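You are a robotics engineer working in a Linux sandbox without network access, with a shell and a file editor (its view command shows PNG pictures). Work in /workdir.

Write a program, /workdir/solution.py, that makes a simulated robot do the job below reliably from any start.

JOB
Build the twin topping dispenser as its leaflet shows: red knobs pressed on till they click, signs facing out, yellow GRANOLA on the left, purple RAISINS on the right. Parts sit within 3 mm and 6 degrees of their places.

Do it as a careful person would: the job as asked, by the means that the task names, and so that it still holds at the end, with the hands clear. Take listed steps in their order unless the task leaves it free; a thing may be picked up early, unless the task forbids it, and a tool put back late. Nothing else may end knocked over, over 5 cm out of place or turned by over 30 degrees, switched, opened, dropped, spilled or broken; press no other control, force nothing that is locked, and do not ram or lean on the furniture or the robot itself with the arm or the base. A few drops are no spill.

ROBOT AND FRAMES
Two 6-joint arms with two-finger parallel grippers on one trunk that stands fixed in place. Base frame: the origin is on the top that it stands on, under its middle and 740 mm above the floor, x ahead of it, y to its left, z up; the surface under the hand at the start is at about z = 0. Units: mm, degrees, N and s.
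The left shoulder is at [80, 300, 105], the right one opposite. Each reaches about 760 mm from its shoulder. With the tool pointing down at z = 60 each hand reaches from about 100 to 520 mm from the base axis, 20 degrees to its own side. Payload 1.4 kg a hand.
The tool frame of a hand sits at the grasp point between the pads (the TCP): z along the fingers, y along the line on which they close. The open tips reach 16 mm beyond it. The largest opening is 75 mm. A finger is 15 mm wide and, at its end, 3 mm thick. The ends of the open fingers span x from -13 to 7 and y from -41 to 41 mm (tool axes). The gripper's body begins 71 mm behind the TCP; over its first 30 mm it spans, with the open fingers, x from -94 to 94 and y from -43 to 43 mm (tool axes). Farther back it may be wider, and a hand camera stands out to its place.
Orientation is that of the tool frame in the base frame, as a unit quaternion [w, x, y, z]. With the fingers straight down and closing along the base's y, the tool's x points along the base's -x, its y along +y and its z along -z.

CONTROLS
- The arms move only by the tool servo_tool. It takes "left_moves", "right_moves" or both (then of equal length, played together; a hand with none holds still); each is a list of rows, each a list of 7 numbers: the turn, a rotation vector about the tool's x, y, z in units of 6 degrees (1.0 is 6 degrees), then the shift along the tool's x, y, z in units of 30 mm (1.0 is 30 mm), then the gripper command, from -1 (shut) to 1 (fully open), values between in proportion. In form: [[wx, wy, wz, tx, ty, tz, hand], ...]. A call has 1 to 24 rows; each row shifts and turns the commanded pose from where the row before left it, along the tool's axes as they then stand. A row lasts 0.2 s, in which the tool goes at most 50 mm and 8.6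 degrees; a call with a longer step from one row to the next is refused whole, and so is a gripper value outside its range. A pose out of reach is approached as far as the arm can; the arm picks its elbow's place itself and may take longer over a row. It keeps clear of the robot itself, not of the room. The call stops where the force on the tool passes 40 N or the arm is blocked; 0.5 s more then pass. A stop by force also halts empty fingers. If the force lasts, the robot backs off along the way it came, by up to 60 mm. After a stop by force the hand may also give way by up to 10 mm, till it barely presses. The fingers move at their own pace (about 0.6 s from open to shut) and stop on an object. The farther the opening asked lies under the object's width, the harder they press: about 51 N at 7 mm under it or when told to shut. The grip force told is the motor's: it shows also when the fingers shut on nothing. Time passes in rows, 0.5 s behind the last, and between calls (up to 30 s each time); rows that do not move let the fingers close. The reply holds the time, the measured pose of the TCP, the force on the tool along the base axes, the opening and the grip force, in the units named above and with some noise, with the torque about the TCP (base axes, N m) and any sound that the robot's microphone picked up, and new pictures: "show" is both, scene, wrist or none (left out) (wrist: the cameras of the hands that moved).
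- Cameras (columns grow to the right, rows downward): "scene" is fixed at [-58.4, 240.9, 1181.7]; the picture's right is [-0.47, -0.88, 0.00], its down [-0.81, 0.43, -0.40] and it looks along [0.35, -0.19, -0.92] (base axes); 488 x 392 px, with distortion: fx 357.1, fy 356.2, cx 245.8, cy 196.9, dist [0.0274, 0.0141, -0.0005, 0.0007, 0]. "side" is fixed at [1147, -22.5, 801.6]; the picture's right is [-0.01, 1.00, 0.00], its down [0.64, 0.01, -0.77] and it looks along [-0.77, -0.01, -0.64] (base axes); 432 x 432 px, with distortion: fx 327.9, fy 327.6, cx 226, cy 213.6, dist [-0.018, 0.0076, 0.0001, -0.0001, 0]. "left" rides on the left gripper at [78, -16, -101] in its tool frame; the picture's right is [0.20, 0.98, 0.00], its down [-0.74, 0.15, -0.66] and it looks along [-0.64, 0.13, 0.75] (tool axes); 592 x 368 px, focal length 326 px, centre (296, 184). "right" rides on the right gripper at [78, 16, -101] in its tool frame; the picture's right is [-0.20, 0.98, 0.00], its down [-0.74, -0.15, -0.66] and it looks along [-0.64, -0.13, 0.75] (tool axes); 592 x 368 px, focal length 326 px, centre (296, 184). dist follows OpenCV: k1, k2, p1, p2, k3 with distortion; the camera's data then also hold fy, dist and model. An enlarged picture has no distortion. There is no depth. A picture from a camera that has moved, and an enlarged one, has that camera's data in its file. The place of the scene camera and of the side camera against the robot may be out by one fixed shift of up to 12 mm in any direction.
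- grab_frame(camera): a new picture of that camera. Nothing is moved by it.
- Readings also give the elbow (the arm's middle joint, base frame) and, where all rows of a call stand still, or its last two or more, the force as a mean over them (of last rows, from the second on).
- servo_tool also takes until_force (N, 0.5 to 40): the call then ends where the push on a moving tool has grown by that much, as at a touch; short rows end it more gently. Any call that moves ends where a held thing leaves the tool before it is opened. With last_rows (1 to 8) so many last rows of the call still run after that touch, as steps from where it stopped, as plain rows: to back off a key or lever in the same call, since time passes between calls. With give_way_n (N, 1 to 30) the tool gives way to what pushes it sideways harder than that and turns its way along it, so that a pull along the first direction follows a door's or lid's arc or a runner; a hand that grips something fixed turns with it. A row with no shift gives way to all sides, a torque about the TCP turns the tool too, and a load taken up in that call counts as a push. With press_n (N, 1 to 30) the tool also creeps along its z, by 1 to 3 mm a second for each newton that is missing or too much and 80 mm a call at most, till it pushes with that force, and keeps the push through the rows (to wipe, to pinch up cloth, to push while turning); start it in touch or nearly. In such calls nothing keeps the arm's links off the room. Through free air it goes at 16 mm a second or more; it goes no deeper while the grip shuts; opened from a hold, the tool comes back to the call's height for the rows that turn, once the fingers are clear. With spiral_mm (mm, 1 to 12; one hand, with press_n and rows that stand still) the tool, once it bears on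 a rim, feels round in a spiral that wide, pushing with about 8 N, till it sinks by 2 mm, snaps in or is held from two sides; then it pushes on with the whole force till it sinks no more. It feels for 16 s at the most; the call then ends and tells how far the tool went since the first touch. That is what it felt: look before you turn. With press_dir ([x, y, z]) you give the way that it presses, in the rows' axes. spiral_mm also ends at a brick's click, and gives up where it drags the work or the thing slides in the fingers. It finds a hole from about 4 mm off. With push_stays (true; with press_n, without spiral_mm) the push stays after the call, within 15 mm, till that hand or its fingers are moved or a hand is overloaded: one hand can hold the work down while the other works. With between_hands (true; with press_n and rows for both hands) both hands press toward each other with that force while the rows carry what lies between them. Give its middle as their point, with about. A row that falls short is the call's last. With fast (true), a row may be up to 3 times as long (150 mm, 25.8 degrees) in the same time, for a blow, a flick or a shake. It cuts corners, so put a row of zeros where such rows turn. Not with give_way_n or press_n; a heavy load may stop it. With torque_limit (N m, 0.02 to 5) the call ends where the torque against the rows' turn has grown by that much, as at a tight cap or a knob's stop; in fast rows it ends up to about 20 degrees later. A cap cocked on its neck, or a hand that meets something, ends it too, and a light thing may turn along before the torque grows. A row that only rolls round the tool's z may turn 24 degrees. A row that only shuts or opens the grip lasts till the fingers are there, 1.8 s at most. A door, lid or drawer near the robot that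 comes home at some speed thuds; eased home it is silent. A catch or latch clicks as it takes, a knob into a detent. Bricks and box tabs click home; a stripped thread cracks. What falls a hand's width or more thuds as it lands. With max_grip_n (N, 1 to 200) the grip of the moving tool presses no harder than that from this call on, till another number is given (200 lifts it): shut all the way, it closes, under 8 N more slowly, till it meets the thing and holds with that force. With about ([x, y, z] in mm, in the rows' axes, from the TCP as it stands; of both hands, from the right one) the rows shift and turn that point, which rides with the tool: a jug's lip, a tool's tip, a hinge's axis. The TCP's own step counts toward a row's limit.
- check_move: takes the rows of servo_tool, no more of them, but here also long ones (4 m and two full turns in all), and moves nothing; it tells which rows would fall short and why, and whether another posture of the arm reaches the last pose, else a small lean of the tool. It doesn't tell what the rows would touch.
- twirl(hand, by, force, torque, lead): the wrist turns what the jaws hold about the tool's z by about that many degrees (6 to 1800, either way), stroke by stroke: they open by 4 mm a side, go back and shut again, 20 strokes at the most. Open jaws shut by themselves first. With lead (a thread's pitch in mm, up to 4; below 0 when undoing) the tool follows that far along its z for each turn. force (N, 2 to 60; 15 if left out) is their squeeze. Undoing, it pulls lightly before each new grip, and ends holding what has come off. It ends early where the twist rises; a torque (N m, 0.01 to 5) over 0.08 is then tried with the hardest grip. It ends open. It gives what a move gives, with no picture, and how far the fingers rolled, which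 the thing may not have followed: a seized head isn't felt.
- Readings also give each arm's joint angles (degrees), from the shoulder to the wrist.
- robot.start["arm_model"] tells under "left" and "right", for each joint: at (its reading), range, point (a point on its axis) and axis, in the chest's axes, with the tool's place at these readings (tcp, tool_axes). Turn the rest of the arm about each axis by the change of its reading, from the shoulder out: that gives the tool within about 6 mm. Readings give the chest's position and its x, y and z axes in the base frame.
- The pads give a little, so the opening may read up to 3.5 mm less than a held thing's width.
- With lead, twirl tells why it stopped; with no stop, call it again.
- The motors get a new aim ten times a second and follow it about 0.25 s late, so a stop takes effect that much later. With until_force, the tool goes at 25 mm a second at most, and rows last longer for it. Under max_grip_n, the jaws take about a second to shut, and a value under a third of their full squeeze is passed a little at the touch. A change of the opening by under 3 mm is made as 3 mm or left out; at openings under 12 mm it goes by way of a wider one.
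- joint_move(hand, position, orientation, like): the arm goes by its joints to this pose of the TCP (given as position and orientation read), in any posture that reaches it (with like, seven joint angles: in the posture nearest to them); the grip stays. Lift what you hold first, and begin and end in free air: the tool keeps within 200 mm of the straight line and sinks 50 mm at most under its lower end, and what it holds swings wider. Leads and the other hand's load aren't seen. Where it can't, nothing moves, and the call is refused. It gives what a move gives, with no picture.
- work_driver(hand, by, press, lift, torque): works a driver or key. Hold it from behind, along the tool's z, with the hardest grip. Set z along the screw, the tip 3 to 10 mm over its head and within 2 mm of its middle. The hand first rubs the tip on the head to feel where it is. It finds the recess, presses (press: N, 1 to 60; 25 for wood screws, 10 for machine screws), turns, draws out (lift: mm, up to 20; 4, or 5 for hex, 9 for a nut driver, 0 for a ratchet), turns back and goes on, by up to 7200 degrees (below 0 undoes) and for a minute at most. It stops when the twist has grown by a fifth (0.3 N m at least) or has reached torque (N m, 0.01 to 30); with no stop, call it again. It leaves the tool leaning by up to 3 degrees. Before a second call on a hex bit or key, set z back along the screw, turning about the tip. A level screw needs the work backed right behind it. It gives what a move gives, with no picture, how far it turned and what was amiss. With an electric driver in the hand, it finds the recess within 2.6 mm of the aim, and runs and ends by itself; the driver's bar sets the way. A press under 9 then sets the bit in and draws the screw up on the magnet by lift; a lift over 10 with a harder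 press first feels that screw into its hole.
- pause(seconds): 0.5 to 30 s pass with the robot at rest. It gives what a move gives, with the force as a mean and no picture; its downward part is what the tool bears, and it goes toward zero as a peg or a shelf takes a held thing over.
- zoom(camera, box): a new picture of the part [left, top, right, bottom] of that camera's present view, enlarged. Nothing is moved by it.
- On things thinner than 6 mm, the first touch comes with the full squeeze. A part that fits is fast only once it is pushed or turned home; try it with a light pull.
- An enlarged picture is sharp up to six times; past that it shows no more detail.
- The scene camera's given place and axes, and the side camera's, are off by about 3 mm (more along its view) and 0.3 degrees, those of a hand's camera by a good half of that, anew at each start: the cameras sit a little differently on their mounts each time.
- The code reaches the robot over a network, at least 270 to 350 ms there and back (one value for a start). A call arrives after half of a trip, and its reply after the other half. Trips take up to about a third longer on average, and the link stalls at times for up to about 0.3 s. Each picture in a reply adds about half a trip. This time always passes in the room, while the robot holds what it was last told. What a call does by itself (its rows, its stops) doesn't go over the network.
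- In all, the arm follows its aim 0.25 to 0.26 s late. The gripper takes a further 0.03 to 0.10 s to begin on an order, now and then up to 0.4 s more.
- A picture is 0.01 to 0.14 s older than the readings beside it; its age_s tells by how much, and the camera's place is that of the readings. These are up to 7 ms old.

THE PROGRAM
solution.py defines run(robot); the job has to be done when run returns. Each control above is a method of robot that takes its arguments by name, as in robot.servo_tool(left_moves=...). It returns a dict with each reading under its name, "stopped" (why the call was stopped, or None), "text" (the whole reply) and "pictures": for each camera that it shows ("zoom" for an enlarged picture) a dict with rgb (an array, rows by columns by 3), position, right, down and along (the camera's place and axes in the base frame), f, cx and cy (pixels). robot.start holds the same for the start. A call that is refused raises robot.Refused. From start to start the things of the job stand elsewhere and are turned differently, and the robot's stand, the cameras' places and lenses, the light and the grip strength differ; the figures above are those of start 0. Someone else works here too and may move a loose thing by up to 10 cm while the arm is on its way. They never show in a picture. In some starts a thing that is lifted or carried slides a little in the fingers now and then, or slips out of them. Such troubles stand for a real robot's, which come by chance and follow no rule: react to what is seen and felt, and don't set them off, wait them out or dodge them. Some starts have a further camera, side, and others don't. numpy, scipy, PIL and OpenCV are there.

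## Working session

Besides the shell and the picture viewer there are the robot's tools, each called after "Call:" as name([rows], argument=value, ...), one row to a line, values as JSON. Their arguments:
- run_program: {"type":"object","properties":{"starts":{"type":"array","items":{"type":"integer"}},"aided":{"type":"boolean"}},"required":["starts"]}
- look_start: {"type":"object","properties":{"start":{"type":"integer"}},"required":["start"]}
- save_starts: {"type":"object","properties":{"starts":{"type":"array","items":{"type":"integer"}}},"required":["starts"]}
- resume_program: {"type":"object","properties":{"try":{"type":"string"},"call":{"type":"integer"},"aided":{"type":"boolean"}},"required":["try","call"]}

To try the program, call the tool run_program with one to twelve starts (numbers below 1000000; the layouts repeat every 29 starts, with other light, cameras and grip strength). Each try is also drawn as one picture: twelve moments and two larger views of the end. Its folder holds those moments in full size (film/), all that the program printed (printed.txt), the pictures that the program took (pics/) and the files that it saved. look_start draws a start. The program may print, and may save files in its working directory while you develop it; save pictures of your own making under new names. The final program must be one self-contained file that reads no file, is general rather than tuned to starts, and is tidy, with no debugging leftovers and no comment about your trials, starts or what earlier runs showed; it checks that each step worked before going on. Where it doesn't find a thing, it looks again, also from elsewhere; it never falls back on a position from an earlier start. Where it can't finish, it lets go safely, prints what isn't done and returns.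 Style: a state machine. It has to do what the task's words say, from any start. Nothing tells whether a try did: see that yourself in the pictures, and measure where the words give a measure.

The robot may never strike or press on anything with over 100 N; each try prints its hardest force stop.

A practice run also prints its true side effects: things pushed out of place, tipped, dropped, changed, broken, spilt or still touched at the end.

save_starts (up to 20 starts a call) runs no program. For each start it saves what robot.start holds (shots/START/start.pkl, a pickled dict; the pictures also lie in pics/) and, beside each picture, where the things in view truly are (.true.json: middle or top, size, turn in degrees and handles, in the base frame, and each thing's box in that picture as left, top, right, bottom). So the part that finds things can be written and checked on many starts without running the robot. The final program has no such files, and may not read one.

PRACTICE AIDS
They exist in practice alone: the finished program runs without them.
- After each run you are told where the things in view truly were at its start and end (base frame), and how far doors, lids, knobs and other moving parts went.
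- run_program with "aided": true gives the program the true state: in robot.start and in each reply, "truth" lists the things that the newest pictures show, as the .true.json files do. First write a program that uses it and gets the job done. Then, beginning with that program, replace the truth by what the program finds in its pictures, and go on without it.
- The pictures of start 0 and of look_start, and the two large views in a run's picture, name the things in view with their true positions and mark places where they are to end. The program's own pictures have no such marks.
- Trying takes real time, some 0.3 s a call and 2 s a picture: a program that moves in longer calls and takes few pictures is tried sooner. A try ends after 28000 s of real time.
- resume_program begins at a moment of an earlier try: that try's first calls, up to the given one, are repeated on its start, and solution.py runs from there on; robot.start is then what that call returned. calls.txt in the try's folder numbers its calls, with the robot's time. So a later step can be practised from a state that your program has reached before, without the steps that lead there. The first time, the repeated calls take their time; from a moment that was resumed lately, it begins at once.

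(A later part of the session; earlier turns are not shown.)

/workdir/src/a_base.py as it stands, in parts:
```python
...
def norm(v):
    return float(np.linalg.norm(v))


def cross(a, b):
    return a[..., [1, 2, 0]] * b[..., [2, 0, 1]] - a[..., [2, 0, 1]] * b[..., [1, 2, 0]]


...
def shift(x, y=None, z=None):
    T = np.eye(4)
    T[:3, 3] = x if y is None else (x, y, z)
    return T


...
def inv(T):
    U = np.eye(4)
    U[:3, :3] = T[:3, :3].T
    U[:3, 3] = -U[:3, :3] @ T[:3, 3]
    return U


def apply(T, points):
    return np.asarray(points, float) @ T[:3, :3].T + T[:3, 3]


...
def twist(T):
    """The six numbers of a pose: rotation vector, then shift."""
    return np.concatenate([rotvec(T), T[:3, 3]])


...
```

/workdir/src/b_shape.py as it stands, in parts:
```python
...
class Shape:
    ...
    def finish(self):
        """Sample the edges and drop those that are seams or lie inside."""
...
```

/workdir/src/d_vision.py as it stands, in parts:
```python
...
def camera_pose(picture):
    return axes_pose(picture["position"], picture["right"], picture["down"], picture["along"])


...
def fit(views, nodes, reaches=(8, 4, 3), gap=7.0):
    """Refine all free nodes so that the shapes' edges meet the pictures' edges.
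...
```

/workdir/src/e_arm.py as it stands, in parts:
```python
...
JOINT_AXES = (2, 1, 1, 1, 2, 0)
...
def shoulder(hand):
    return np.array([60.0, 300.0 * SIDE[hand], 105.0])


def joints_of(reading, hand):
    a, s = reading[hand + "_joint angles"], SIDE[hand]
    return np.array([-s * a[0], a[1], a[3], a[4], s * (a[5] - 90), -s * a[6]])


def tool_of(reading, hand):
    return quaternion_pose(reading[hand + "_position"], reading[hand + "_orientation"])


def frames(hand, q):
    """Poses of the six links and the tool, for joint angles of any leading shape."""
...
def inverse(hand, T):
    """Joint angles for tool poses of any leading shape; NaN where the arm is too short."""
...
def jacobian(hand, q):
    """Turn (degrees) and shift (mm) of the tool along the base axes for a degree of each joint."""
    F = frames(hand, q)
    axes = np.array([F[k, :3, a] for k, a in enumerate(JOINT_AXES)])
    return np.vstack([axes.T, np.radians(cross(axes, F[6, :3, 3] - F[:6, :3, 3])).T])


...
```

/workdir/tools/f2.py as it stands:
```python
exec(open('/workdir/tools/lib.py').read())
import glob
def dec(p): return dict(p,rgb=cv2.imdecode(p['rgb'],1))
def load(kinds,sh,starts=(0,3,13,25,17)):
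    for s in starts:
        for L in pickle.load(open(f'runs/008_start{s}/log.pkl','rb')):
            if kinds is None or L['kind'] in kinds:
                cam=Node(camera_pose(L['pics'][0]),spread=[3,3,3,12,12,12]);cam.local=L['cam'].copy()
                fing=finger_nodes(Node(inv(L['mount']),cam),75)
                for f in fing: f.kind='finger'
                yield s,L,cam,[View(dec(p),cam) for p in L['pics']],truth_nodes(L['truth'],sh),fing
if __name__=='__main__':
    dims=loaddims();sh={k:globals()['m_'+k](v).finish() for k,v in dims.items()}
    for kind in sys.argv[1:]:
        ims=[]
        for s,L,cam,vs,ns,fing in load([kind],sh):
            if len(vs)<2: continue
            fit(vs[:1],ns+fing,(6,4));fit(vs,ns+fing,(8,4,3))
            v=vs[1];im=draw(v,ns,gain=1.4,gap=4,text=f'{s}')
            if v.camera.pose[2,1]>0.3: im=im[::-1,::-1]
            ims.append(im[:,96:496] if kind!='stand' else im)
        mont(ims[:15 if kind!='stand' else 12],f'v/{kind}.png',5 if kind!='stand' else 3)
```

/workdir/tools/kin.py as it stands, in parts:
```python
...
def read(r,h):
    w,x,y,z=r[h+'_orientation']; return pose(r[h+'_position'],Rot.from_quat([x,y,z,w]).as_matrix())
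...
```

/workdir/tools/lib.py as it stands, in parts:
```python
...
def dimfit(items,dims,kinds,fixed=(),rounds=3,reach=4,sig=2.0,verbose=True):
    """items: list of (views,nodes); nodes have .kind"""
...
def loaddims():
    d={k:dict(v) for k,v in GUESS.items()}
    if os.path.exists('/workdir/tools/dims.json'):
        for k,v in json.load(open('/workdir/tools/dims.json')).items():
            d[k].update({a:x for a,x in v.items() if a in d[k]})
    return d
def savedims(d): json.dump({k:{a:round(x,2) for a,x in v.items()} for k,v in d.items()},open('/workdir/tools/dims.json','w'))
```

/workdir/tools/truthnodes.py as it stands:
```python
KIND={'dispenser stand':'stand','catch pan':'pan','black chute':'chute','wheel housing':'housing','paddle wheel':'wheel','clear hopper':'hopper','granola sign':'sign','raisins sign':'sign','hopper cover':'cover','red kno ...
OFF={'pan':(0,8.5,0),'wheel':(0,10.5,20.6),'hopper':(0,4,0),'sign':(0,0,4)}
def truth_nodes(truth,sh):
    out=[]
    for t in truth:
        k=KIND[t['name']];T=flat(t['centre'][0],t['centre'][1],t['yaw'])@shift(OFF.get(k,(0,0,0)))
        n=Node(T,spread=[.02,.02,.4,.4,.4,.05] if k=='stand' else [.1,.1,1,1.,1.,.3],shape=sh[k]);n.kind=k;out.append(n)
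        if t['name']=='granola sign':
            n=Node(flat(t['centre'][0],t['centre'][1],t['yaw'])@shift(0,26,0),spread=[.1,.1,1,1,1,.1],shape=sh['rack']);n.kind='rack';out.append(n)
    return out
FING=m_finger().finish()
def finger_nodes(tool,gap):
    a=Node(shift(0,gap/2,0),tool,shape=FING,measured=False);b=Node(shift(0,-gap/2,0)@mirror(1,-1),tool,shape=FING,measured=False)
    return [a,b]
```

View /workdir/v/a.png

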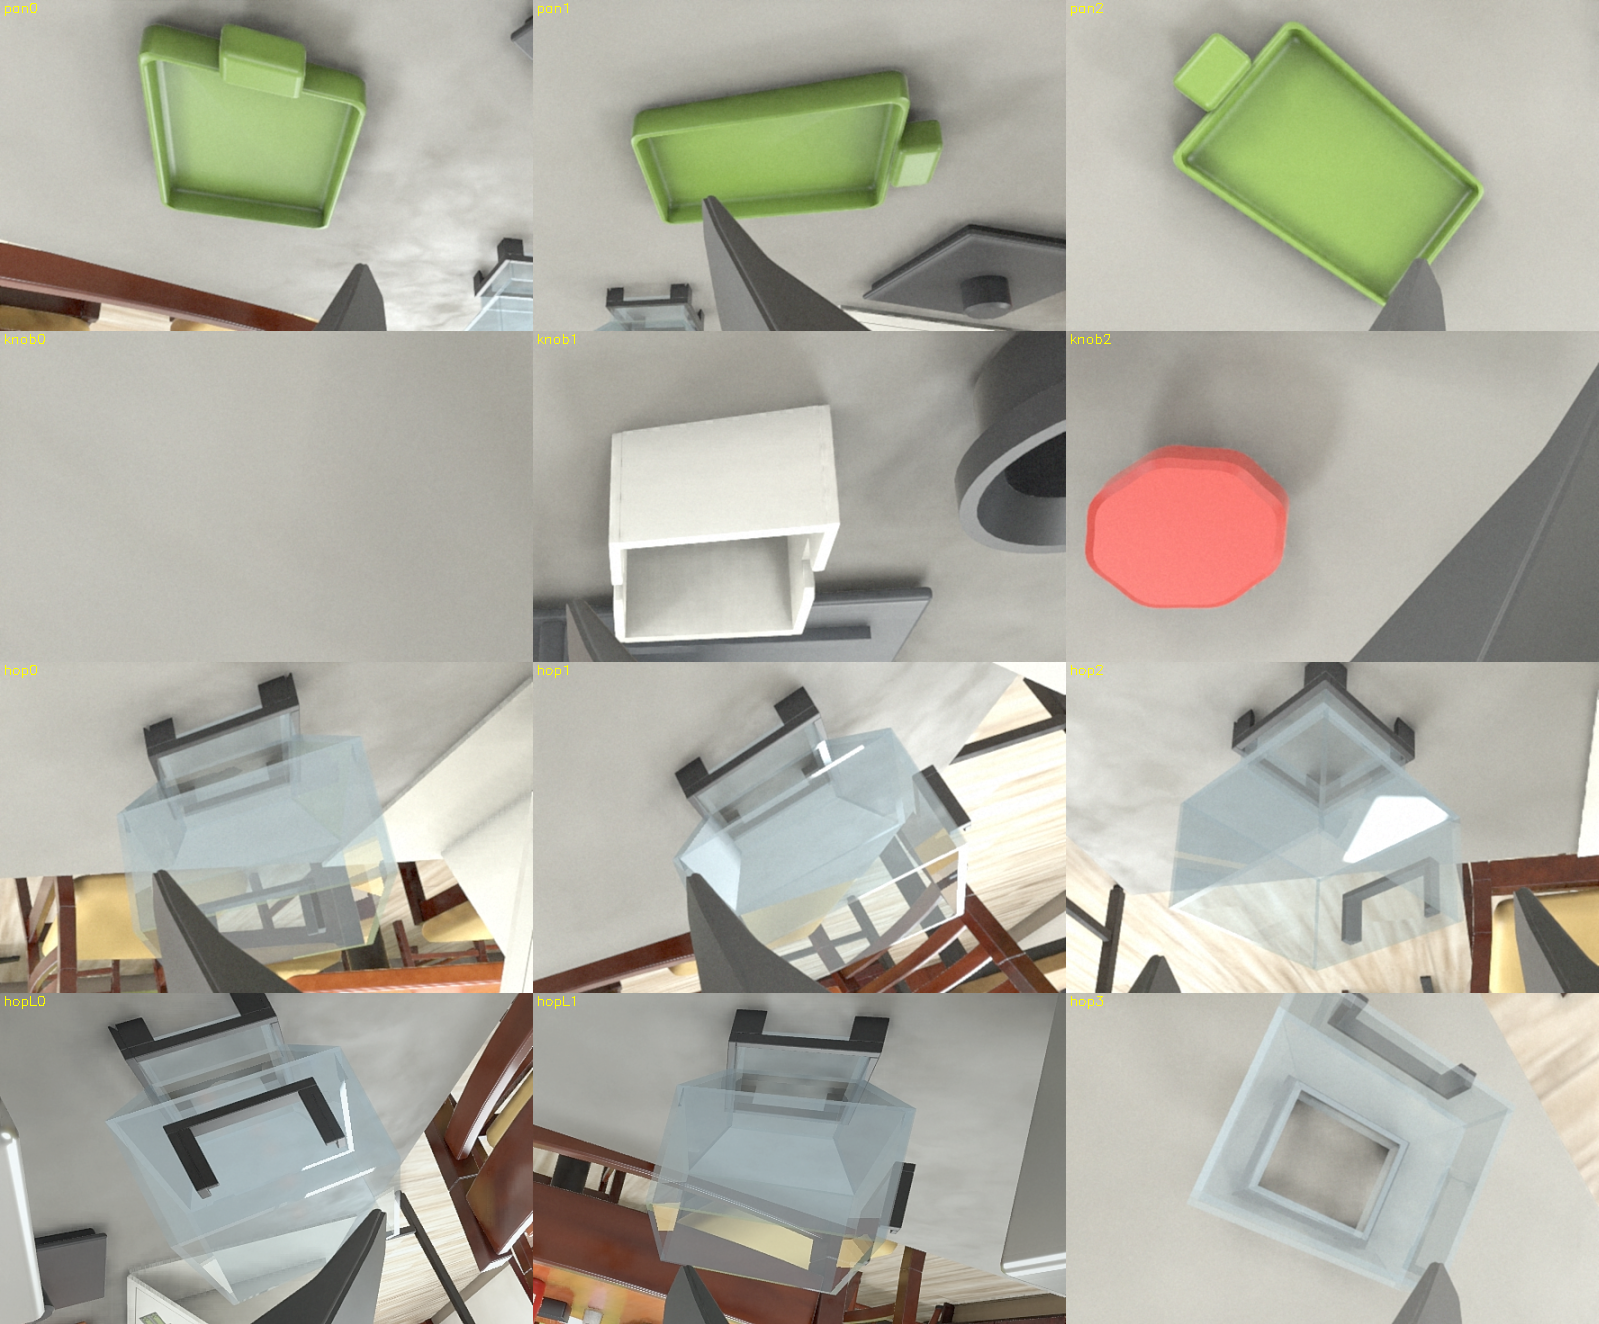

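```bash
cd /workdir; cat > tools/f3.py <<'E'
exec(open('/workdir/tools/f2.py').read().split("if __name__")[0])
dims=loaddims();sh={k:globals()['m_'+k](v).finish() for k,v in dims.items()}
items=[];t0=time.time()
for s,L,cam,vs,ns,fing in load(None,sh):
    fit(vs[:1],ns+fing,(6,4))
    seen=[n for n in ns if n.seen>8]
    if not seen: continue
    sup=sum(n.support*n.seen for n in seen)/sum(n.seen for n in seen)
    fit(vs,seen+fing,(8,4,3))
    for v in vs: v.cache.clear()
    if sup>0.25: items.append((vs,seen+fing))
print(len(items),time.time()-t0)
class V2(View):
    pass
fixed={('stand','bz'),('stand','bw'),('stand','bl'),('housing','w'),('housing','h'),('chute','h'),('cover','w'),('cover','h'),('pan','w'),('hopper','W'),('hopper','h'),('knob','h'),('sign','w'),('sign','h'),('sign','t'),('wheel','f'),('wheel','b')}
kinds=[k for k in dims if k!='finger']
for k in range(2):
    dimfit(items,dims,kinds,fixed,rounds=2,reach=4);print(time.time()-t0,flush=True)
    savedims(dims)
E
timeout 570 python tools/f3.py
```

```text
142 29.67505383491516
stand ww=129.45(0.03,+0.72) wy1=59.36(0.02,+0.49) k0=41.85(0.03,-0.12) k1=47.86(0.04,+0.42) bt=9.51(0.01,-0.31) w=130.58(0.01,+0.16) wy=52.16(0.03,-0.47) sy0=-36.36(0.01,+0.05) sy1=59.96(0.01,+0.17) sz0=77.19(0.01,-0.14) sz1=84.94(0.01,-0.08) sx=66.29(0.01,+0.08) hy=-0.29(0.01,+0.09) hr=23.25(0.01,+0.03) r0=41.89(0.01,+0.09) r1=46.93(0.01,+0.01) rt=45.63(0.04,+0.33) ry0=-62.08(0.03,-0.73) ryc=-50.20(0.13,-0.25) ry1=50.41(0.05,+0.26) rz=15.26(0.01,-0.29) b0=30.12(0.01,+0.06) b1=32.66(0.00,+0.04) b2=32.33(0.01,+0.05) bc=104.78(0.01,-0.05) ba=18.85(0.00,+0.01) bb=32.83(0.01,+0.04)
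housing i=26.04(0.01,+0.08) n=5.51(0.03,-0.12) nz=27.86(0.05,-0.63) nc=7.35(0.07,-0.25) ncz=36.98(0.10,-0.37)
chute ri=18.53(0.02,-0.08) r=21.70(0.02,+0.09) z=27.57(0.03,-0.43) R=28.61(0.02,+0.02) Ri=25.19(0.02,+0.05) zi=27.55(0.04,-0.04)
wheel r=4.98(0.01,-0.03) R=8.84(0.02,-0.02) h=24.61(0.02,+0.04) c=2.62(0.21,+0.84) cz=0.72(0.03,-0.41) v=22.88(0.01,+0.00) l=21.97(0.01,+0.04) t=0.99(0.01,-0.13)
knob r=11.74(0.07,+0.06) z=16.00(0.08,+1.03) R=20.59(0.03,-0.02) zc=27.36(0.06,+0.11) Rc=18.99(0.03,+0.09)
cover i=42.60(0.05,-0.40) z0=6.66(0.04,+0.66) z1=10.12(0.03,+0.27) r=11.55(0.02,+0.23) zc=29.85(0.06,-0.22) rc=10.45(0.03,+0.22)
pan l=54.44(0.05,+0.11) t=1.51(0.03,-0.36) c=3.25(0.08,-0.77) fz=1.81(0.08,-0.09) h=16.00(0.05,-1.30) tw=13.36(0.09,-0.21) ty=70.01(0.10,-0.37) tz0=2.99(0.26,-0.30) tz1=18.52(0.10,-0.49)
sign 
rack w=33.81(0.02,+0.34) l=41.99(0.01,+0.01) z=3.52(0.02,-0.19) s0=2.35(0.02,-0.05) s1=6.69(0.01,-0.11) s2=3.42(0.01,-0.55) h=13.37(0.02,-0.28) hc=11.28(0.04,+0.09) sw=28.89(0.03,-0.12)
hopper n=29.30(0.02,-0.32) t=1.57(0.02,-0.41) f=32.52(0.04,-0.10) fi=26.06(0.04,+0.40) z0=11.56(0.04,+0.26) z1=14.58(0.03,-0.17) z2=27.61(0.03,-0.10) z3=50.04(0.03,-0.96) l0=30.61(0.13,+0.50) l1=32.54(0.04,-0.11) l2=31.73(0.18,-0.30) lc=2.80(0.13,-0.77) la=18.63(0.05,-0.10) lb=32.53(0.06,+0.13) hw=29.90(0.05,-0.01) hy=55.78(0.05,-0.11) hz0=62.00(0.07,+1.09) hz1=63.71(0.05,-0.11) hz2=92.36(0.07,+0.17) hi=26.73(0.10,+0.14) hs=54.57(0.11,+0.21) hl=21.66(0.05,-0.08)
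75.6927011013031
stand ww=129.94(0.02,+0.16) wy1=59.80(0.02,+0.13) k0=41.53(0.03,-0.19) k1=48.91(0.04,+0.56) bt=9.26(0.01,-0.08) w=130.70(0.01,+0.05) wy=51.30(0.02,-0.40) sy0=-36.30(0.01,+0.02) sy1=60.11(0.01,+0.06) sz0=77.05(0.01,-0.05) sz1=84.88(0.01,-0.02) sx=66.36(0.01,+0.03) hy=-0.20(0.01,+0.03) hr=23.28(0.01,+0.01) r0=41.95(0.01,+0.02) r1=46.95(0.01,+0.01) rt=45.97(0.04,+0.14) ry0=-62.44(0.03,-0.16) ryc=-50.52(0.11,-0.10) ry1=50.58(0.06,+0.05) rz=14.99(0.01,-0.09) b0=30.17(0.01,+0.02) b1=32.70(0.00,+0.01) b2=32.37(0.01,+0.02) bc=104.75(0.01,-0.01) ba=18.87(0.00,+0.01) bb=32.88(0.01,+0.02)
housing i=26.03(0.01,+0.00) n=5.49(0.02,-0.01) nz=27.21(0.04,-0.12) nc=7.18(0.06,-0.03) ncz=36.80(0.10,-0.05)
chute ri=18.52(0.02,-0.00) r=21.79(0.02,+0.04) z=27.39(0.03,-0.05) R=28.61(0.02,-0.00) Ri=25.20(0.02,-0.00) zi=27.54(0.04,-0.00)
wheel r=4.94(0.01,-0.01) R=8.79(0.01,-0.02) h=24.61(0.02,+0.00) c=3.62(2.00,+0.00) cz=0.49(0.03,-0.07) v=22.90(0.01,+0.01) l=21.98(0.01,+0.01) t=0.97(0.01,-0.01)
knob r=11.76(0.07,+0.00) z=16.20(0.08,+0.03) R=20.57(0.03,-0.01) zc=27.41(0.07,+0.01) Rc=19.09(0.03,+0.04)
cover i=42.57(0.04,+0.05) z0=7.25(0.04,+0.22) z1=10.18(0.03,-0.01) r=11.72(0.02,+0.05) zc=28.69(0.06,-0.51) rc=10.56(0.03,+0.04)
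pan l=54.28(0.05,-0.12) t=0.87(0.03,-0.33) c=2.15(0.08,-0.48) fz=2.27(0.07,+0.29) h=14.81(0.05,-0.27) tw=13.46(0.09,+0.08) ty=69.75(0.10,-0.08) tz0=4.05(0.25,+1.01) tz1=18.98(0.09,+0.49)
sign 
rack w=34.46(0.02,+0.32) l=42.01(0.01,-0.00) z=3.33(0.02,-0.10) s0=2.67(0.03,+0.28) s1=6.63(0.01,-0.01) s2=2.84(0.01,-0.17) h=13.04(0.02,-0.14) hc=12.14(0.17,+1.30) sw=28.63(0.03,-0.11)
hopper n=28.94(0.02,-0.13) t=0.76(0.02,-0.38) f=32.38(0.04,-0.05) fi=26.96(0.04,+0.46) z0=11.97(0.04,+0.21) z1=14.66(0.03,+0.12) z2=27.71(0.03,+0.09) z3=49.44(0.03,-0.15) l0=31.67(0.06,+0.73) l1=32.47(0.04,+0.01) l2=32.00(0.14,+0.19) lc=1.58(0.12,-0.62) la=18.48(0.04,-0.08) lb=32.68(0.05,+0.10) hw=29.90(0.05,-0.03) hy=55.65(0.05,-0.07) hz0=63.72(0.06,+0.72) hz1=63.74(0.06,+0.05) hz2=92.34(0.07,-0.04) hi=26.88(0.12,+0.04) hs=54.97(0.10,+0.20) hl=21.53(0.05,-0.05)
115.04974603652954
```

```bash
cd /workdir; python - <<'E'
import json
d=dict(
 stand=dict(bw=130,bl=78,ww=129.5,wy1=59.6,k0=41.5,k1=47,bt=9,w=130,wy=52,sy0=-36,sy1=60,sz0=77,sz1=85,sx=66,hy=0,hr=23.15,r0=41.7,r1=46.7,rt=45.7,ry0=-62,ryc=-50.5,ry1=50,rz=15,b0=30,b1=32.5,b2=32.2,bz=108,bc=104.8,ba=18.8,bb=32.6),
 housing=dict(w=29,i=26,h=40,n=5.5,nz=27.2,nc=7.3,ncz=36.8),
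 chute=dict(ri=18.5,r=21.7,z=27.6,R=28.5,h=38,Ri=25.2,zi=27.5),
 wheel=dict(r=5,R=8.9,h=24.6,b=31.5,f=52.5,c=1.2,cz=1.5,v=22.9,l=22,t=1.0),
 knob=dict(r=11.7,z=16,R=20.5,zc=27.3,Rc=19,h=29),
 cover=dict(w=48,i=42.7,z0=7,z1=10.2,r=11.7,zc=29,rc=10.4,h=31),
 pan=dict(w=40,l=54.4,t=2.4,c=4,fz=2.4,h=15.5,tw=13.6,ty=70.3,tz0=2,tz1=20.5),
 sign=dict(w=25,t=2,h=36),
 rack=dict(w=34.5,l=42,z=3.5,s0=2.5,s1=6.7,s2=3.8,h=13.2,hc=11.3,sw=28.8),
 hopper=dict(W=48,n=29,t=2.5,f=32.5,fi=26,z0=12,z1=15,z2=27.7,z3=49.5,h=106,l0=30,l1=32.5,l2=32,lc=3,la=18.6,lb=32.6,hw=30,hy=55.8,hz0=61,hz1=64,hz2=92.3,hi=26.7,hs=54,hl=21.6))
json.dump(d,open('tools/dims.json','w'))
E
cat > tools/f4.py <<'E'
exec(open('/workdir/tools/f2.py').read().split("if __name__")[0])
dims=loaddims();sh={k:globals()['m_'+k](v).finish() for k,v in dims.items()}
out=[]
for s,L,cam,vs,ns,fing in load(None,sh):
    fit(vs[:1],ns+fing,(6,4))
    seen=[n for n in ns if n.seen>8]
    if not seen: continue
    fit(vs,seen+fing,(8,4,3));cam.prior=cam.local.copy();fit(vs,seen+fing,(4,3))
    sup=sum(n.support*n.seen for n in seen)/sum(n.seen for n in seen)
    out.append(dict(s=s,h=L['h'],q=joints_of(L['r'],L['h']),read=camera_pose(L['pics'][0]),tool=tool_of(L['r'],L['h']),cmd=L['cmd'],mount=L['mount'],cam=cam.local.copy(),cov=cam.covariance,sup=sup,r=L['r']))
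pickle.dump(out,open('tools/armdata.pkl','wb'))
for o in out[:32]:
    print(o['s'],o['h'][0],o['q'].round(0),round(o['sup'],2),np.sqrt(np.diag(o['cov'])).round(1),twist(inv(o['tool'])@o['cam']@inv(o['mount'])).round(1))
E
python tools/f4.py
```

```text
0 l [  3.   3. 100.  82. -46. 110.] 0.37 [0.  0.1 0.  0.7 0.2 0.4] [-1.3  1.  -3.2  5.3 -5.9 -6. ]
0 l [ -7. -16. 108.  71. -47. -55.] 0.34 [0.1 0.  0.1 0.4 0.5 0.2] [ 0.2 -1.  -3.3  4.2 -0.7 -4.5]
0 l [ -22.   -8.  100.   80.   17. -100.] 0.17 [0.2 0.2 0.2 1.3 1.  0.7] [ 1.  -0.2 -4.9  2.3 -3.3 -3.3]
0 l [-21. -12. 110.  78.  -6.  74.] 0.36 [0.1 0.1 0.1 0.7 0.4 0.4] [-2.1 -0.1 -4.3  4.5 -5.2 -2.2]
0 l [-44.  -9.  99.  59.  11. -70.] 0.35 [0.1 0.1 0.1 0.6 0.5 0.4] [ 0.9 -0.6 -4.8  3.5 -2.9 -6.2]
0 l [-37.  -9. 116.  60.  52. -25.] 0.31 [0.2 0.3 0.1 2.3 1.1 0.9] [ 0.4 -1.  -5.6  4.8 -1.  -4.2]
0 l [ 50.  17.  79.  71. -58. -86.] 0.25 [0.1 0.1 0.1 1.3 1.2 0.6] [ 0.7  0.1 -3.5 -1.6 -4.3 -9.1]
0 l [ 30.  -2. 109.  82. -49. 114.] 0.27 [0.  0.1 0.1 0.9 0.4 0.7] [-1.2  0.5 -3.2  7.1 -4.2 -5.4]
0 l [-19.  24.  67.  72. -30. -94.] 0.32 [0.1 0.1 0.2 0.6 0.8 0.3] [ 0.7 -0.5 -3.8  2.8 -1.5 -3.8]
0 l [ 47. -13. 114.  80. -44. 103.] 0.31 [0.1 0.1 0.  1.  0.6 0.6] [-1.3  0.3 -3.4  7.9 -2.6 -6.7]
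0 l [ -9.  -4.  86.  71. -10. -92.] 0.31 [0.1 0.1 0.1 0.6 0.6 0.4] [ 1.4 -0.2 -4.1  1.1 -0.9 -6.5]
0 l [-75.  -2. 114.  50.  49.  -4.] 0.37 [0.1 0.1 0.1 0.6 0.5 0.5] [-0.5 -1.2 -5.   3.5 -7.4 -5.8]
0 l [-50.  40.  45.  80.  27. 112.] 0.29 [0.1 0.1 0.1 0.6 0.7 0.3] [-1.2  1.  -4.8 -1.6 -3.8 -5.7]
0 l [ 11. -10. 122.  70. -65. -77.] 0.37 [0.  0.1 0.1 0.6 0.4 0.2] [ 0.3 -0.7 -2.8  1.9  0.8 -4.7]
0 l [ -6. -13. 112.  69. -42.  58.] 0.37 [0.  0.1 0.  0.7 0.3 0.4] [-1.5  0.  -3.4  4.9 -5.8 -4.4]
0 l [ -17.   12.   76.   84.  -36. -110.] 0.38 [0.1 0.  0.1 0.4 0.5 0.2] [ 1.1 -0.4 -3.5  1.9  0.4 -2.7]
0 l [  8. -11. 113.  78. -47. 102.] 0.37 [0.  0.1 0.  0.8 0.2 0.4] [-1.3  0.7 -3.2  5.1 -5.6 -6. ]
0 l [-27. -13.  96.  75. -16.  81.] 0.37 [0.  0.1 0.  0.6 0.3 0.3] [-1.7  0.4 -4.   1.4 -6.3 -5.9]
0 r [-15.  12. 110.  81.  67. 102.] 0.33 [0.1 0.  0.1 0.4 0.5 0.3] [ 0.2 -0.2 -1.4  3.7  3.1  1.8]
0 r [ 57.  -1. 101.  71.  27. -98.] 0.48 [0.2 0.4 0.2 2.1 1.  1. ] [-3.   0.9 -1.9  7.3  4.9  1.1]
0 r [ -5.  -2. 107.  60.  46. -82.] 0.26 [0.  0.1 0.1 0.8 0.3 0.5] [-1.9  0.4 -1.3  0.9 -0.8  2.2]
0 r [ 48.  29.  65.  60. -10.  27.] 0.26 [0.1 0.1 0.1 0.5 0.3 0.3] [ 1.6  2.1 -3.8  1.  -7.3  5.3]
0 r [-14. -15. 118.  67.  47. -63.] 0.22 [0.1 0.1 0.1 0.8 0.4 0.6] [-1.6  0.6 -1.4 -0.8 -0.7  2.9]
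0 r [ 48.   8.  79.  66. -10.  96.] 0.22 [0.1 0.1 0.1 0.6 0.5 0.4] [ 2.  -0.9 -3.7 -5.5 -5.8  7. ]
0 r [-52. -10.  97.  80.  38. 101.] 0.15 [0.2 0.2 0.2 1.6 1.9 0.7] [ 1.4  0.6 -1.  -1.5 -3.1  3.9]
0 r [-25.  -8. 122.  72.  45.  18.] 0.36 [0.1 0.1 0.1 0.6 0.8 0.4] [-0.2  1.2 -1.7 -1.4  3.6  2.7]
0 r [ -36.   -9.  112.   78.   46. -104.] 0.23 [0.  0.1 0.  0.8 0.3 0.5] [-1.7 -0.6 -1.3 -4.1  0.7  3.8]
0 r [ 10.  14.  67.  78.  21. 113.] 0.22 [0.1 0.1 0.1 0.9 0.9 0.4] [ 1.4 -1.2 -2.2 -3.1 -0.8  4.6]
0 r [-39.  -7. 113.  42.  46.   1.] 0.16 [0.3 0.3 0.2 1.6 1.5 0.9] [-0.4  1.8 -0.8  1.   1.7  4.7]
0 r [-46.  27.  60.  76.  57. 111.] 0.2 [0.1 0.1 0.1 1.  1.2 0.6] [ 0.9 -0.1 -0.5 -1.7 -0.3  7.1]
0 r [ 12. -23. 126.  38.  24. -25.] 0.27 [0.1 0.1 0.  0.7 0.3 0.5] [-0.8  1.9 -2.1  4.4 -2.1  3.9]
0 r [23. 10. 81. 60. 18. 70.] 0.21 [0.1 0.1 0.1 0.7 0.6 0.4] [ 2.   0.4 -2.3 -3.1 -3.2  4.2]
```

```bash
cd /workdir; cat > tools/f5.py <<'E'
exec(open('/workdir/tools/lib.py').read())
from scipy.optimize import least_squares
D=[o for o in pickle.load(open('tools/armdata.pkl','rb')) if o['sup']>0.2 and np.sqrt(np.diag(o['cov']))[3:].max()<1.3]
print(len(D))
def torque(h,q):
    F=frames(h,q);masses=[(1,(0,0,132),1.3),(2,(120,0,50),1.0),(3,(50,0,0),.45),(4,(30,0,-20),.35),(6,(15,0,-95),.9)]
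    t=np.zeros(6)
    for k,c,m in masses:
        p=apply(F[k],c)
        for j in range(min(k,5)+1): t[j]+=m*9.81e-3*(cross(p-F[j,:3,3],-Z)@F[j,:3,JOINT_AXES[j]])
    return t
for o in D:
    o['tq']=torque(o['h'],o['q']);o['J']=jacobian(o['h'],o['q'])
    o['qc']=inverse(o['h'],o['cmd'])
groups=sorted({(o['s'],o['h']) for o in D})
def lin(o):
    # error of camera in camera frame
    C=o['read'];R=C[:3,:3];T=o['tool']
    J=o['J'].copy();J[3:]+=np.radians(cross(J[:3].T,np.tile(C[:3,3]-T[:3,3],(6,1)))).T
    return np.vstack([R.T@J[:3],R.T@J[3:]]),twist(inv(C)@o['cam'])
def run(feats,mount=True,percomp=False,show=False):
    rows=[];ys=[];ng=len(groups);per=18
    nf=feats(D[0]).shape[1]
    for o in D:
        J,e=lin(o);g=groups.index((o['s'],o['h']));A=np.zeros((6,ng*per+nf))
        A[:,g*per:g*per+6]=J
        if mount: A[:,g*per+6:g*per+12]=np.eye(6)
        if percomp: A[:,g*per+12:g*per+18]=J*o['tq']
        A[:,ng*per:]=J@feats(o)
        W=np.linalg.cholesky(np.linalg.inv(o['cov']+np.diag([.1,.1,.1,.5,.5,.5])**2)).T
        rows.append((A,e,W))
    pr=np.r_[np.tile([3]*6+[.3]*3+[2]*3+[.2]*6,ng),[5]*nf]
    w=np.ones(len(rows))
    for it in range(5):
        A=np.vstack([k*W@A for (A,e,W),k in zip(rows,w)]+[np.diag(1/pr)]);y=np.r_[np.concatenate([k*W@e for (A_,e,W),k in zip(rows,w)]),np.zeros(len(pr))]
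        x=np.linalg.lstsq(A,y,rcond=None)[0];res=np.array([e-A@x for A,e,W in rows]);z=np.array([norm(W@(e-A@x)) for A,e,W in rows]);w=1/np.sqrt(1+(z/np.median(z)/2)**2)
    print('rms',np.sqrt((res**2).mean(0)),'mad',1.48*np.median(abs(res),0),'feat',x[ng*per:])
    if show:
        for k,g in enumerate(groups): print(g,x[k*per:k*per+6].round(1),x[k*per+6:k*per+12].round(1),x[k*per+12:k*per+18].round(2))
    return res
run(lambda o:np.zeros((6,1)),False)
run(lambda o:np.zeros((6,1)))
run(lambda o:np.diag(o['tq']))
run(lambda o:np.c_[np.diag(o['tq']),np.diag(np.tanh(o['tq']/.03))],show=True)
run(lambda o:np.c_[np.diag(o['tq']),np.diag(np.tanh(o['tq']/.03)),np.diag(o['qc']-o['q'])])
res=run(lambda o:np.c_[np.diag(o['tq']),np.diag(np.tanh(o['tq']/.03))],percomp=True,show=True)
print(np.array([o['tq'] for o in D]).mean(0),np.array([o['tq'] for o in D]).std(0))
print('track',np.array([o['qc']-o['q'] for o in D]).mean(0),np.array([o['qc']-o['q'] for o in D]).std(0))
E
python tools/f5.py
```

```text
166
rms [0.45 0.38 0.37 3.38 3.58 3.78] mad [0.44 0.39 0.35 2.47 2.76 3.4 ] feat [-0.]
rms [0.4  0.37 0.38 3.03 3.04 2.29] mad [0.39 0.33 0.39 2.82 2.58 2.03] feat [-0.]
rms [0.41 0.35 0.37 3.01 3.04 2.2 ] mad [0.39 0.37 0.34 2.84 2.61 2.13] feat [-0.    0.04 -0.    0.38  0.17 -0.37]
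rms [0.41 0.35 0.36 3.01 3.04 2.21] mad [0.4  0.36 0.33 2.85 2.58 2.12] feat [-0.    0.04 -0.02  0.26  0.3  -0.83 -0.   -0.67  0.43  0.08 -0.08  0.1 ]
(0, 'left') [-0.2 -1.1  1.9 -2.2  0.4 -4.3] [ 0.1  0.2  0.1 -1.2  4.2 -6.5] [-0.  0.  0.  0. -0.  0.]
(0, 'right') [-0.5  1.9 -2.5  3.1 -0.1 -3.5] [ 0.1  0.2  0.1  0.3 -3.8  3.9] [-0. -0. -0. -0.  0.  0.]
(3, 'left') [-1.7  1.1 -1.7  1.   3.7  3.9] [-0.1 -0.1  0.2 -2.5 -3.1  2.7] [ 0. -0. -0.  0.  0. -0.]
(3, 'right') [-0.3  0.5 -0.2  0.4 -0.2  2.3] [-0.1  0.   0.1 -1.1 -1.4 -2.6] [ 0.  0.  0. -0.  0.  0.]
(13, 'left') [-1.1  0.8 -1.4  2.3  2.3  4.3] [-0.1  0.1  0.  -0.2 -4.   5.7] [-0. -0.  0.  0.  0. -0.]
(13, 'right') [ 1.   0.9 -1.4  0.8 -2.8 -1.6] [-0.4 -0.1 -0.1 -0.2 -2.2  1.4] [ 0. -0. -0.  0. -0. -0.]
(17, 'left') [-0.8 -1.9  2.  -4.1 -0.8  0.9] [ 0.1 -0.2 -0.1  1.   1.  -2.3] [ 0. -0.  0.  0. -0.  0.]
(17, 'right') [ 0.8 -1.2  1.8 -3.2 -0.6 -0. ] [-0.4 -0.1  0.1 -0.8  0.8 -5.9] [ 0.  0. -0.  0. -0. -0.]
(25, 'left') [-0.8 -0.  -0.1 -0.6  1.3  2.9] [-0.2  0.   0.2 -1.3 -0.9  1.8] [-0. -0. -0.  0.  0.  0.]
(25, 'right') [ 1.4 -1.2  1.6 -3.4 -1.2  1.8] [-0.2 -0.2 -0.2  1.7  1.1 -7.3] [-0. -0.  0.  0.  0.  0.]
rms [0.41 0.33 0.37 2.97 2.95 2.2 ] mad [0.38 0.33 0.32 2.72 2.49 2.08] feat [ 0.    0.04 -0.03  0.24  0.23 -0.78  0.   -0.7   0.51  0.1  -0.07  0.07 -0.44 -0.08 -0.09 -0.06 -0.09 -0.25]
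rms [0.4  0.35 0.36 3.   2.98 1.96] mad [0.37 0.35 0.28 2.54 2.3  1.91] feat [-0.    0.04  0.11  0.16  0.34 -0.82  0.   -0.7  -0.24  0.1  -0.12  0.09]
(0, 'left') [-0.3 -1.7  1.3 -2.2  0.4 -4.4] [ 0.2  0.1  0.1 -1.1  4.1 -6.7] [-0.    0.08  0.12 -0.01  0.19 -0.14]
(0, 'right') [-0.5  2.6 -2.1  3.  -0.4 -3.5] [-0.1  0.2  0.1  0.6 -3.3  4. ] [-0.   -0.11 -0.06 -0.1  -0.72  0.58]
(3, 'left') [-1.7  1.7 -2.6  1.1  3.7  4. ] [-0.1 -0.1  0.2 -2.3 -3.4  2.8] [ 0.   -0.1   0.14 -0.08  0.19 -0.01]
(3, 'right') [-0.3  0.4 -0.3  0.3 -0.3  2.3] [-0.1  0.   0.1 -1.1 -1.3 -2.6] [ 0.    0.01  0.01  0.03 -0.03  0.07]
(13, 'left') [-1.1  1.3 -0.3  2.3  2.3  4.3] [-0.1  0.   0.  -0.  -4.   5.7] [-0.   -0.07 -0.23  0.25 -0.01 -0.11]
(13, 'right') [ 1.1  1.3 -2.2  0.7 -2.9 -1.6] [-0.4 -0.2 -0.1 -0.3 -1.4  1.3] [-0.   -0.06  0.16 -0.26 -0.05  0.21]
(17, 'left') [-0.7 -2.9  3.  -3.8 -0.9  0.9] [ 0.2 -0.2 -0.1  0.8 -0.2 -1.5] [ 0.    0.13 -0.21  0.25  0.44 -0.37]
(17, 'right') [ 0.8 -1.9  1.3 -3.2 -0.6  0.1] [-0.4 -0.   0.1 -0.8  0.8 -6. ] [ 0.    0.1   0.11 -0.1  -0.03 -0.14]
(25, 'left') [-0.8  0.4  0.4 -0.7  1.4  2.9] [-0.2  0.   0.2 -1.4 -0.5  1.6] [-0.   -0.06 -0.09 -0.13 -0.22 -0.2 ]
(25, 'right') [ 1.4 -1.7  1.3 -3.4 -1.3  1.9] [-0.2 -0.2 -0.2  1.6  1.  -7.1] [-0.    0.08  0.05  0.15  0.21  0.11]
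[ 0.    5.63  5.56  0.25  0.01 -0.  ] [0.   2.11 0.33 0.39 0.52 0.18]
track [-0.14  0.24 -0.05  0.12  0.02 -0.16] [0.3  0.4  0.49 0.37 0.3  0.44]
```

```bash
cd /workdir; cat > tools/f6.py <<'E'
exec(open('/workdir/tools/f5.py').read().split('def run(')[0])
def twistJ(o,k):
    # small twist of link k in own frame -> camera-frame error
    C=o['read'];R=C[:3,:3];F=np.eye(4) if k<0 else frames(o['h'],o['q'])[k]
    if k<0: F=shift(shoulder(o['h']))
    J=np.zeros((6,6));J[:3,:3]=R.T@F[:3,:3];J[3:,:3]=R.T@np.radians(cross(F[:3,:3].T,np.tile(C[:3,3]-F[:3,3],(3,1)))).T;J[3:,3:]=R.T@F[:3,:3]
    return J
def run(name,own,ownpr,shared=lambda o:np.zeros((6,1)),show=False):
    rows=[];ng=len(groups);per=12+len(ownpr);nf=shared(D[0]).shape[1]
    for o in D:
        J,e=lin(o);g=groups.index((o['s'],o['h']));A=np.zeros((6,ng*per+nf))
        A[:,g*per:g*per+per]=np.c_[J,np.eye(6),own(o,J)]
        A[:,ng*per:]=J@shared(o)
        W=np.linalg.cholesky(np.linalg.inv(o['cov']+np.diag([.1,.1,.1,.5,.5,.5])**2)).T
        rows.append((A,e,W))
    pr=np.r_[np.tile([3]*6+[.2]*3+[1.2]*3+list(ownpr),ng),[5]*nf]
    w=np.ones(len(rows))
    for it in range(5):
        A=np.vstack([k*W@A for (A,e,W),k in zip(rows,w)]+[np.diag(1/pr)]);y=np.r_[np.concatenate([k*W@e for (A_,e,W),k in zip(rows,w)]),np.zeros(len(pr))]
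        x=np.linalg.lstsq(A,y,rcond=None)[0];res=np.array([e-A@x for A,e,W in rows]);z=np.array([norm(W@(e-A@x)) for A,e,W in rows]);w=1/np.sqrt(1+(z/np.median(z)/2)**2)
    print(name,'rms',np.sqrt((res**2).mean(0)),'mad',1.48*np.median(abs(res),0),'feat',x[ng*per:])
    if show:
        for k,g in enumerate(groups): print(g,x[k*per:k*per+6].round(1),x[k*per+6:k*per+12].round(1),x[k*per+12:k*per+per].round(1))
    return res
run('none',lambda o,J:np.zeros((6,1)),[1])
run('base shift',lambda o,J:twistJ(o,-1)[:,3:],[8]*3,show=True)
run('base twist',lambda o,J:twistJ(o,-1),[1]*3+[8]*3)
run('links',lambda o,J:np.hstack([twistJ(o,k)[:,3:] for k in range(-1,5)]),[5]*18)
run('linktw',lambda o,J:np.hstack([twistJ(o,k) for k in range(-1,5)]),([1]*3+[5]*3)*6)
run('gain',lambda o,J:np.c_[twistJ(o,-1)[:,3:],J*np.radians(o['q']-[0,0,90,60,0,0])],[8]*3+[2]*6,show=True)
run('sin1',lambda o,J:np.c_[twistJ(o,-1)[:,3:],J*np.sin(np.radians(o['q'])),J*np.cos(np.radians(o['q']))],[8]*3+[2]*12)
run('sin2',lambda o,J:np.c_[twistJ(o,-1)[:,3:],J*np.sin(2*np.radians(o['q'])),J*np.cos(2*np.radians(o['q']))],[8]*3+[2]*12)
run('sin12',lambda o,J:np.c_[J*np.sin(np.radians(o['q'])),J*np.cos(np.radians(o['q'])),J*np.sin(2*np.radians(o['q'])),J*np.cos(2*np.radians(o['q']))],[2]*24)
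E
python tools/f6.py
```

```text
166
none rms [0.4  0.37 0.38 3.03 3.04 2.31] mad [0.38 0.32 0.38 2.87 2.52 2.  ] feat [-0.]
base shift rms [0.34 0.26 0.24 1.27 1.49 1.01] mad [0.28 0.2  0.23 1.07 1.36 0.84] feat [-0.]
(0, 'left') [ 0.   0.2 -1.  -0.6  0.5 -4.2] [ 0.   0.1  0.1 -0.4  0.2 -1.7] [-10.2   2.5  -2.6]
(0, 'right') [-0.4  0.6 -1.1  3.1 -0.1 -3.5] [-0.1  0.2  0.1  0.5 -0.3 -0.5] [ 6.9  3.  -3.4]
(3, 'left') [-1.2  0.   0.   0.5  3.7  4.5] [-0.1 -0.1  0.  -0.7  1.3 -0.6] [ 3.2 -7.  -0.6]
(3, 'right') [-0.4  0.8 -1.5  1.4 -0.3  2.3] [-0.2  0.   0.1 -0.7 -2.5 -0.8] [-3.6 -2.  -2.3]
(13, 'left') [-0.5 -0.1 -0.8  2.7  2.3  4.8] [-0.1  0.1  0.   1.3  1.5  1.4] [ 4.4 -7.9 -6.1]
(13, 'right') [ 0.4  1.  -1.9  1.5 -2.7 -2.2] [-0.3 -0.1  0.  -0.8 -1.2  0.8] [-3.8  3.5 -2.3]
(17, 'left') [ 0.6  0.2 -0.7 -3.2 -1.   1.9] [-0.  -0.2 -0.1  0.1  0.2 -0.9] [-16.4  -1.6  -1.7]
(17, 'right') [-0.2  0.2 -1.1 -1.5 -0.5 -0.7] [-0.3  0.1  0.1 -0.6 -1.6 -2.6] [-12.    0.8  -3.1]
(25, 'left') [-0.   0.  -0.2 -0.4  1.3  3.6] [-0.3  0.   0.1 -0.8 -0.2  0.4] [-2.8 -6.1 -0.9]
(25, 'right') [ 0.2  0.3 -0.3 -2.8 -1.1  1.1] [-0.1 -0.1 -0.1  0.2  0.3 -4.1] [-15.    0.7   0.3]
base twist rms [0.2  0.21 0.15 0.97 1.11 0.7 ] mad [0.17 0.15 0.11 0.71 0.81 0.51] feat [-0.]
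links rms [0.35 0.26 0.24 1.1  1.38 0.88] mad [0.28 0.19 0.21 0.79 0.92 0.66] feat [-0.]
linktw rms [0.2  0.19 0.16 0.89 0.99 0.69] mad [0.17 0.13 0.12 0.62 0.67 0.52] feat [-0.]
gain rms [0.33 0.21 0.21 1.14 1.41 0.99] mad [0.23 0.19 0.17 0.99 1.29 0.86] feat [-0.]
(0, 'left') [-0.  -0.3 -0.5 -0.5  0.5 -4.4] [ 0.   0.1  0.1 -0.6  0.3 -1.8] [-8.2  2.5 -2.3  0.2  0.4 -0.1 -0.8 -0.  -0. ]
(0, 'right') [-0.   0.2 -0.1  2.3 -0.7 -3. ] [ 0.   0.1  0.   0.8  0.8 -1. ] [ 8.4  1.9 -2.   0.3 -0.2 -0.4 -0.5  0.8  0. ]
(3, 'left') [-1.2  0.1  0.   0.7  3.7  4.4] [-0.2 -0.1  0.  -0.8  0.5 -0. ] [ 2.7 -6.4  0.2 -0.1 -0.3 -0.3 -1.2 -0.1 -0.1]
(3, 'right') [-0.4  0.5 -0.7  1.  -0.4  2.4] [-0.2  0.1  0.1 -0.1 -1.9 -1.3] [-2.1 -1.6 -1.4  0.2 -0.5 -0.8 -0.7  0.1 -0. ]
(13, 'left') [-0.5  0.  -1.   3.   2.4  4.7] [-0.1  0.1  0.   1.   1.7  1.3] [ 3.6 -7.8 -6.5 -0.1 -0.2 -0.1 -0.9  0.2 -0. ]
(13, 'right') [ 0.4  1.1 -1.9  1.6 -3.  -2.1] [-0.2 -0.   0.  -0.6 -0.6  0.7] [-3.9  3.5 -2.8  0.2 -0.6 -0.2 -0.7  0.5  0. ]
(17, 'left') [ 0.7 -0.2 -0.2 -3.2 -1.1  1.8] [-0.1 -0.2 -0.1 -0.  -0.3 -0.3] [-15.   -2.   -0.6   0.2  -0.   -0.4  -0.7  -0.2   0. ]
(17, 'right') [-0.2 -0.1 -0.2 -1.9 -0.6 -0.6] [-0.3  0.1  0.1 -0.5 -1.3 -2.8] [-10.8   1.2  -1.3   0.2  -0.1  -0.5  -0.6   0.1   0. ]
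(25, 'left') [-0.1 -0.1  0.2 -0.7  1.5  3.5] [-0.3  0.   0.1 -1.   0.3 -0.1] [-2.2 -6.1 -0.8  0.1 -0.3 -0.5  0.3  0.3 -0. ]
(25, 'right') [ 0.   0.  -0.3 -2.4 -1.1  1.1] [-0.1 -0.1 -0.1  0.3 -0.  -3.5] [-13.9   1.   -0.3   0.4   0.1  -0.1  -0.7  -0.   -0. ]
sin1 rms [0.32 0.2  0.19 1.13 1.37 0.95] mad [0.23 0.15 0.17 0.93 1.25 0.78] feat [-0.]
sin2 rms [0.32 0.2  0.19 1.11 1.38 0.94] mad [0.22 0.15 0.17 0.91 1.22 0.71] feat [-0.]
sin12 rms [0.38 0.35 0.32 2.66 2.23 1.5 ] mad [0.34 0.27 0.27 1.96 1.87 1.43] feat [-0.]
```

```bash
cd /workdir; sed -i '/^run(/d' tools/f6.py; cat >> tools/f6.py <<'E'
B=lambda o,J:twistJ(o,-1)
P=[1]*3+[8]*3
run('base twist',B,P)
run('+grav',B,P,lambda o:np.diag(o['tq']))
run('+lash',B,P,lambda o:np.diag(np.tanh(o['tq']/.03)))
res=run('+both',B,P,lambda o:np.c_[np.diag(o['tq']),np.diag(np.tanh(o['tq']/.03))],show=True)
run('+track',B,P,lambda o:np.c_[np.diag(o['tq']),np.diag(np.tanh(o['tq']/.03)),np.diag(o['qc']-o['q'])])
run('+gain',lambda o,J:np.c_[twistJ(o,-1),J*np.radians(o['q']-[0,0,90,60,0,0])],P+[1]*6,lambda o:np.c_[np.diag(o['tq']),np.diag(np.tanh(o['tq']/.03))])
run('+links',lambda o,J:np.hstack([twistJ(o,k) for k in range(-1,5)]),P+([.3]*3+[1]*3)*5,lambda o:np.c_[np.diag(o['tq']),np.diag(np.tanh(o['tq']/.03))])
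print(np.median([np.sqrt(np.diag(o['cov'])) for o in D],0))
E
python tools/f6.py
```

```text
166
base twist rms [0.2  0.21 0.15 0.97 1.11 0.7 ] mad [0.17 0.15 0.11 0.71 0.81 0.51] feat [-0.]
+grav rms [0.17 0.16 0.12 0.88 1.01 0.63] mad [0.14 0.13 0.1  0.58 0.7  0.52] feat [-0.    0.03  0.06  0.37  0.65 -0.26]
+lash rms [0.2  0.18 0.13 0.89 1.07 0.72] mad [0.15 0.13 0.11 0.71 0.72 0.57] feat [ 0.    0.64 -0.21  0.13  0.14 -0.03]
+both rms [0.17 0.16 0.12 0.88 1.01 0.64] mad [0.13 0.13 0.1  0.56 0.71 0.51] feat [ 0.    0.03  0.05  0.29  0.7  -0.43  0.    0.5  -0.26  0.05 -0.04  0.03]
(0, 'left') [-0.2 -0.4 -0.1 -1.3  0.2 -4.6] [ 0.3  0.1  0.1 -0.4  0.2 -1.9] [ 0.1 -0.7 -0.  -8.   4.  -0.5]
(0, 'right') [-0.   0.2  0.1  2.1 -0.  -2.9] [ 0.3  0.2  0.1  0.7  1.2 -0.9] [ 0.1 -1.1  0.   9.9  1.5 -2.2]
(3, 'left') [-1.  -0.3  0.4  0.1  3.7  4.5] [ 0.2  0.   0.1 -0.8  0.8 -0.2] [-0.3 -0.5 -0.1  3.6 -7.2  1.3]
(3, 'right') [-0.1  0.3  0.   0.3  0.5  2.9] [ 0.2  0.   0.  -0.3 -0.3 -1.9] [-0.1 -1.4 -0.   1.1 -3.3 -1.5]
(13, 'left') [-0.5 -0.3 -0.2  2.3  2.3  4.8] [0.3 0.2 0.1 1.2 1.9 1.5] [-0.2 -0.9 -0.1  5.8 -7.9 -4.8]
(13, 'right') [ 0.6  0.8 -0.5  0.5 -2.3 -1.6] [ 0.1  0.   0.  -0.5  0.8  0. ] [ 0.1 -1.3  0.1 -0.   2.  -1.3]
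(17, 'left') [ 0.4 -0.1  0.  -3.9 -1.6  1.5] [ 0.2 -0.1 -0.1  0.2 -0.6  0. ] [  0.2  -0.9   0.  -14.2   0.8   1.4]
(17, 'right') [ 0.  -0.2 -0.1 -2.3 -0.3 -0.3] [-0.1  0.   0.  -0.6 -1.4 -2.6] [ 0.1 -0.9 -0.  -9.6 -0.  -0.8]
(25, 'left') [-0.2  0.1  0.1 -0.7  1.3  3.2] [ 0.1  0.   0.1 -0.8  0.1  0.7] [-0.1 -1.2 -0.  -1.5 -4.8 -0.6]
(25, 'right') [ 0.3  0.   0.1 -3.2 -0.6  1.6] [ 0.2 -0.  -0.1  0.4  0.2 -3.4] [ -0.1  -1.    0.1 -12.5  -1.9   1.2]
+track rms [0.17 0.15 0.12 0.88 1.02 0.63] mad [0.13 0.12 0.1  0.6  0.68 0.48] feat [-0.    0.03  0.05  0.28  0.57 -0.39 -0.    0.47 -0.21  0.05 -0.03  0.02 -0.09 -0.03 -0.01 -0.01 -0.25 -0.08]
+gain rms [0.16 0.15 0.11 0.88 0.98 0.63] mad [0.1  0.12 0.08 0.59 0.66 0.48] feat [ 0.   -0.01  0.09  0.23  0.4  -0.34 -0.    0.67 -0.4   0.06 -0.06  0.  ]
+links rms [0.16 0.15 0.11 0.86 0.96 0.61] mad [0.11 0.14 0.09 0.61 0.64 0.46] feat [-0.    0.03  0.05  0.32  0.76 -0.42 -0.    0.43 -0.2   0.05 -0.05  0.02]
[0.07 0.09 0.07 0.67 0.5  0.39]
```

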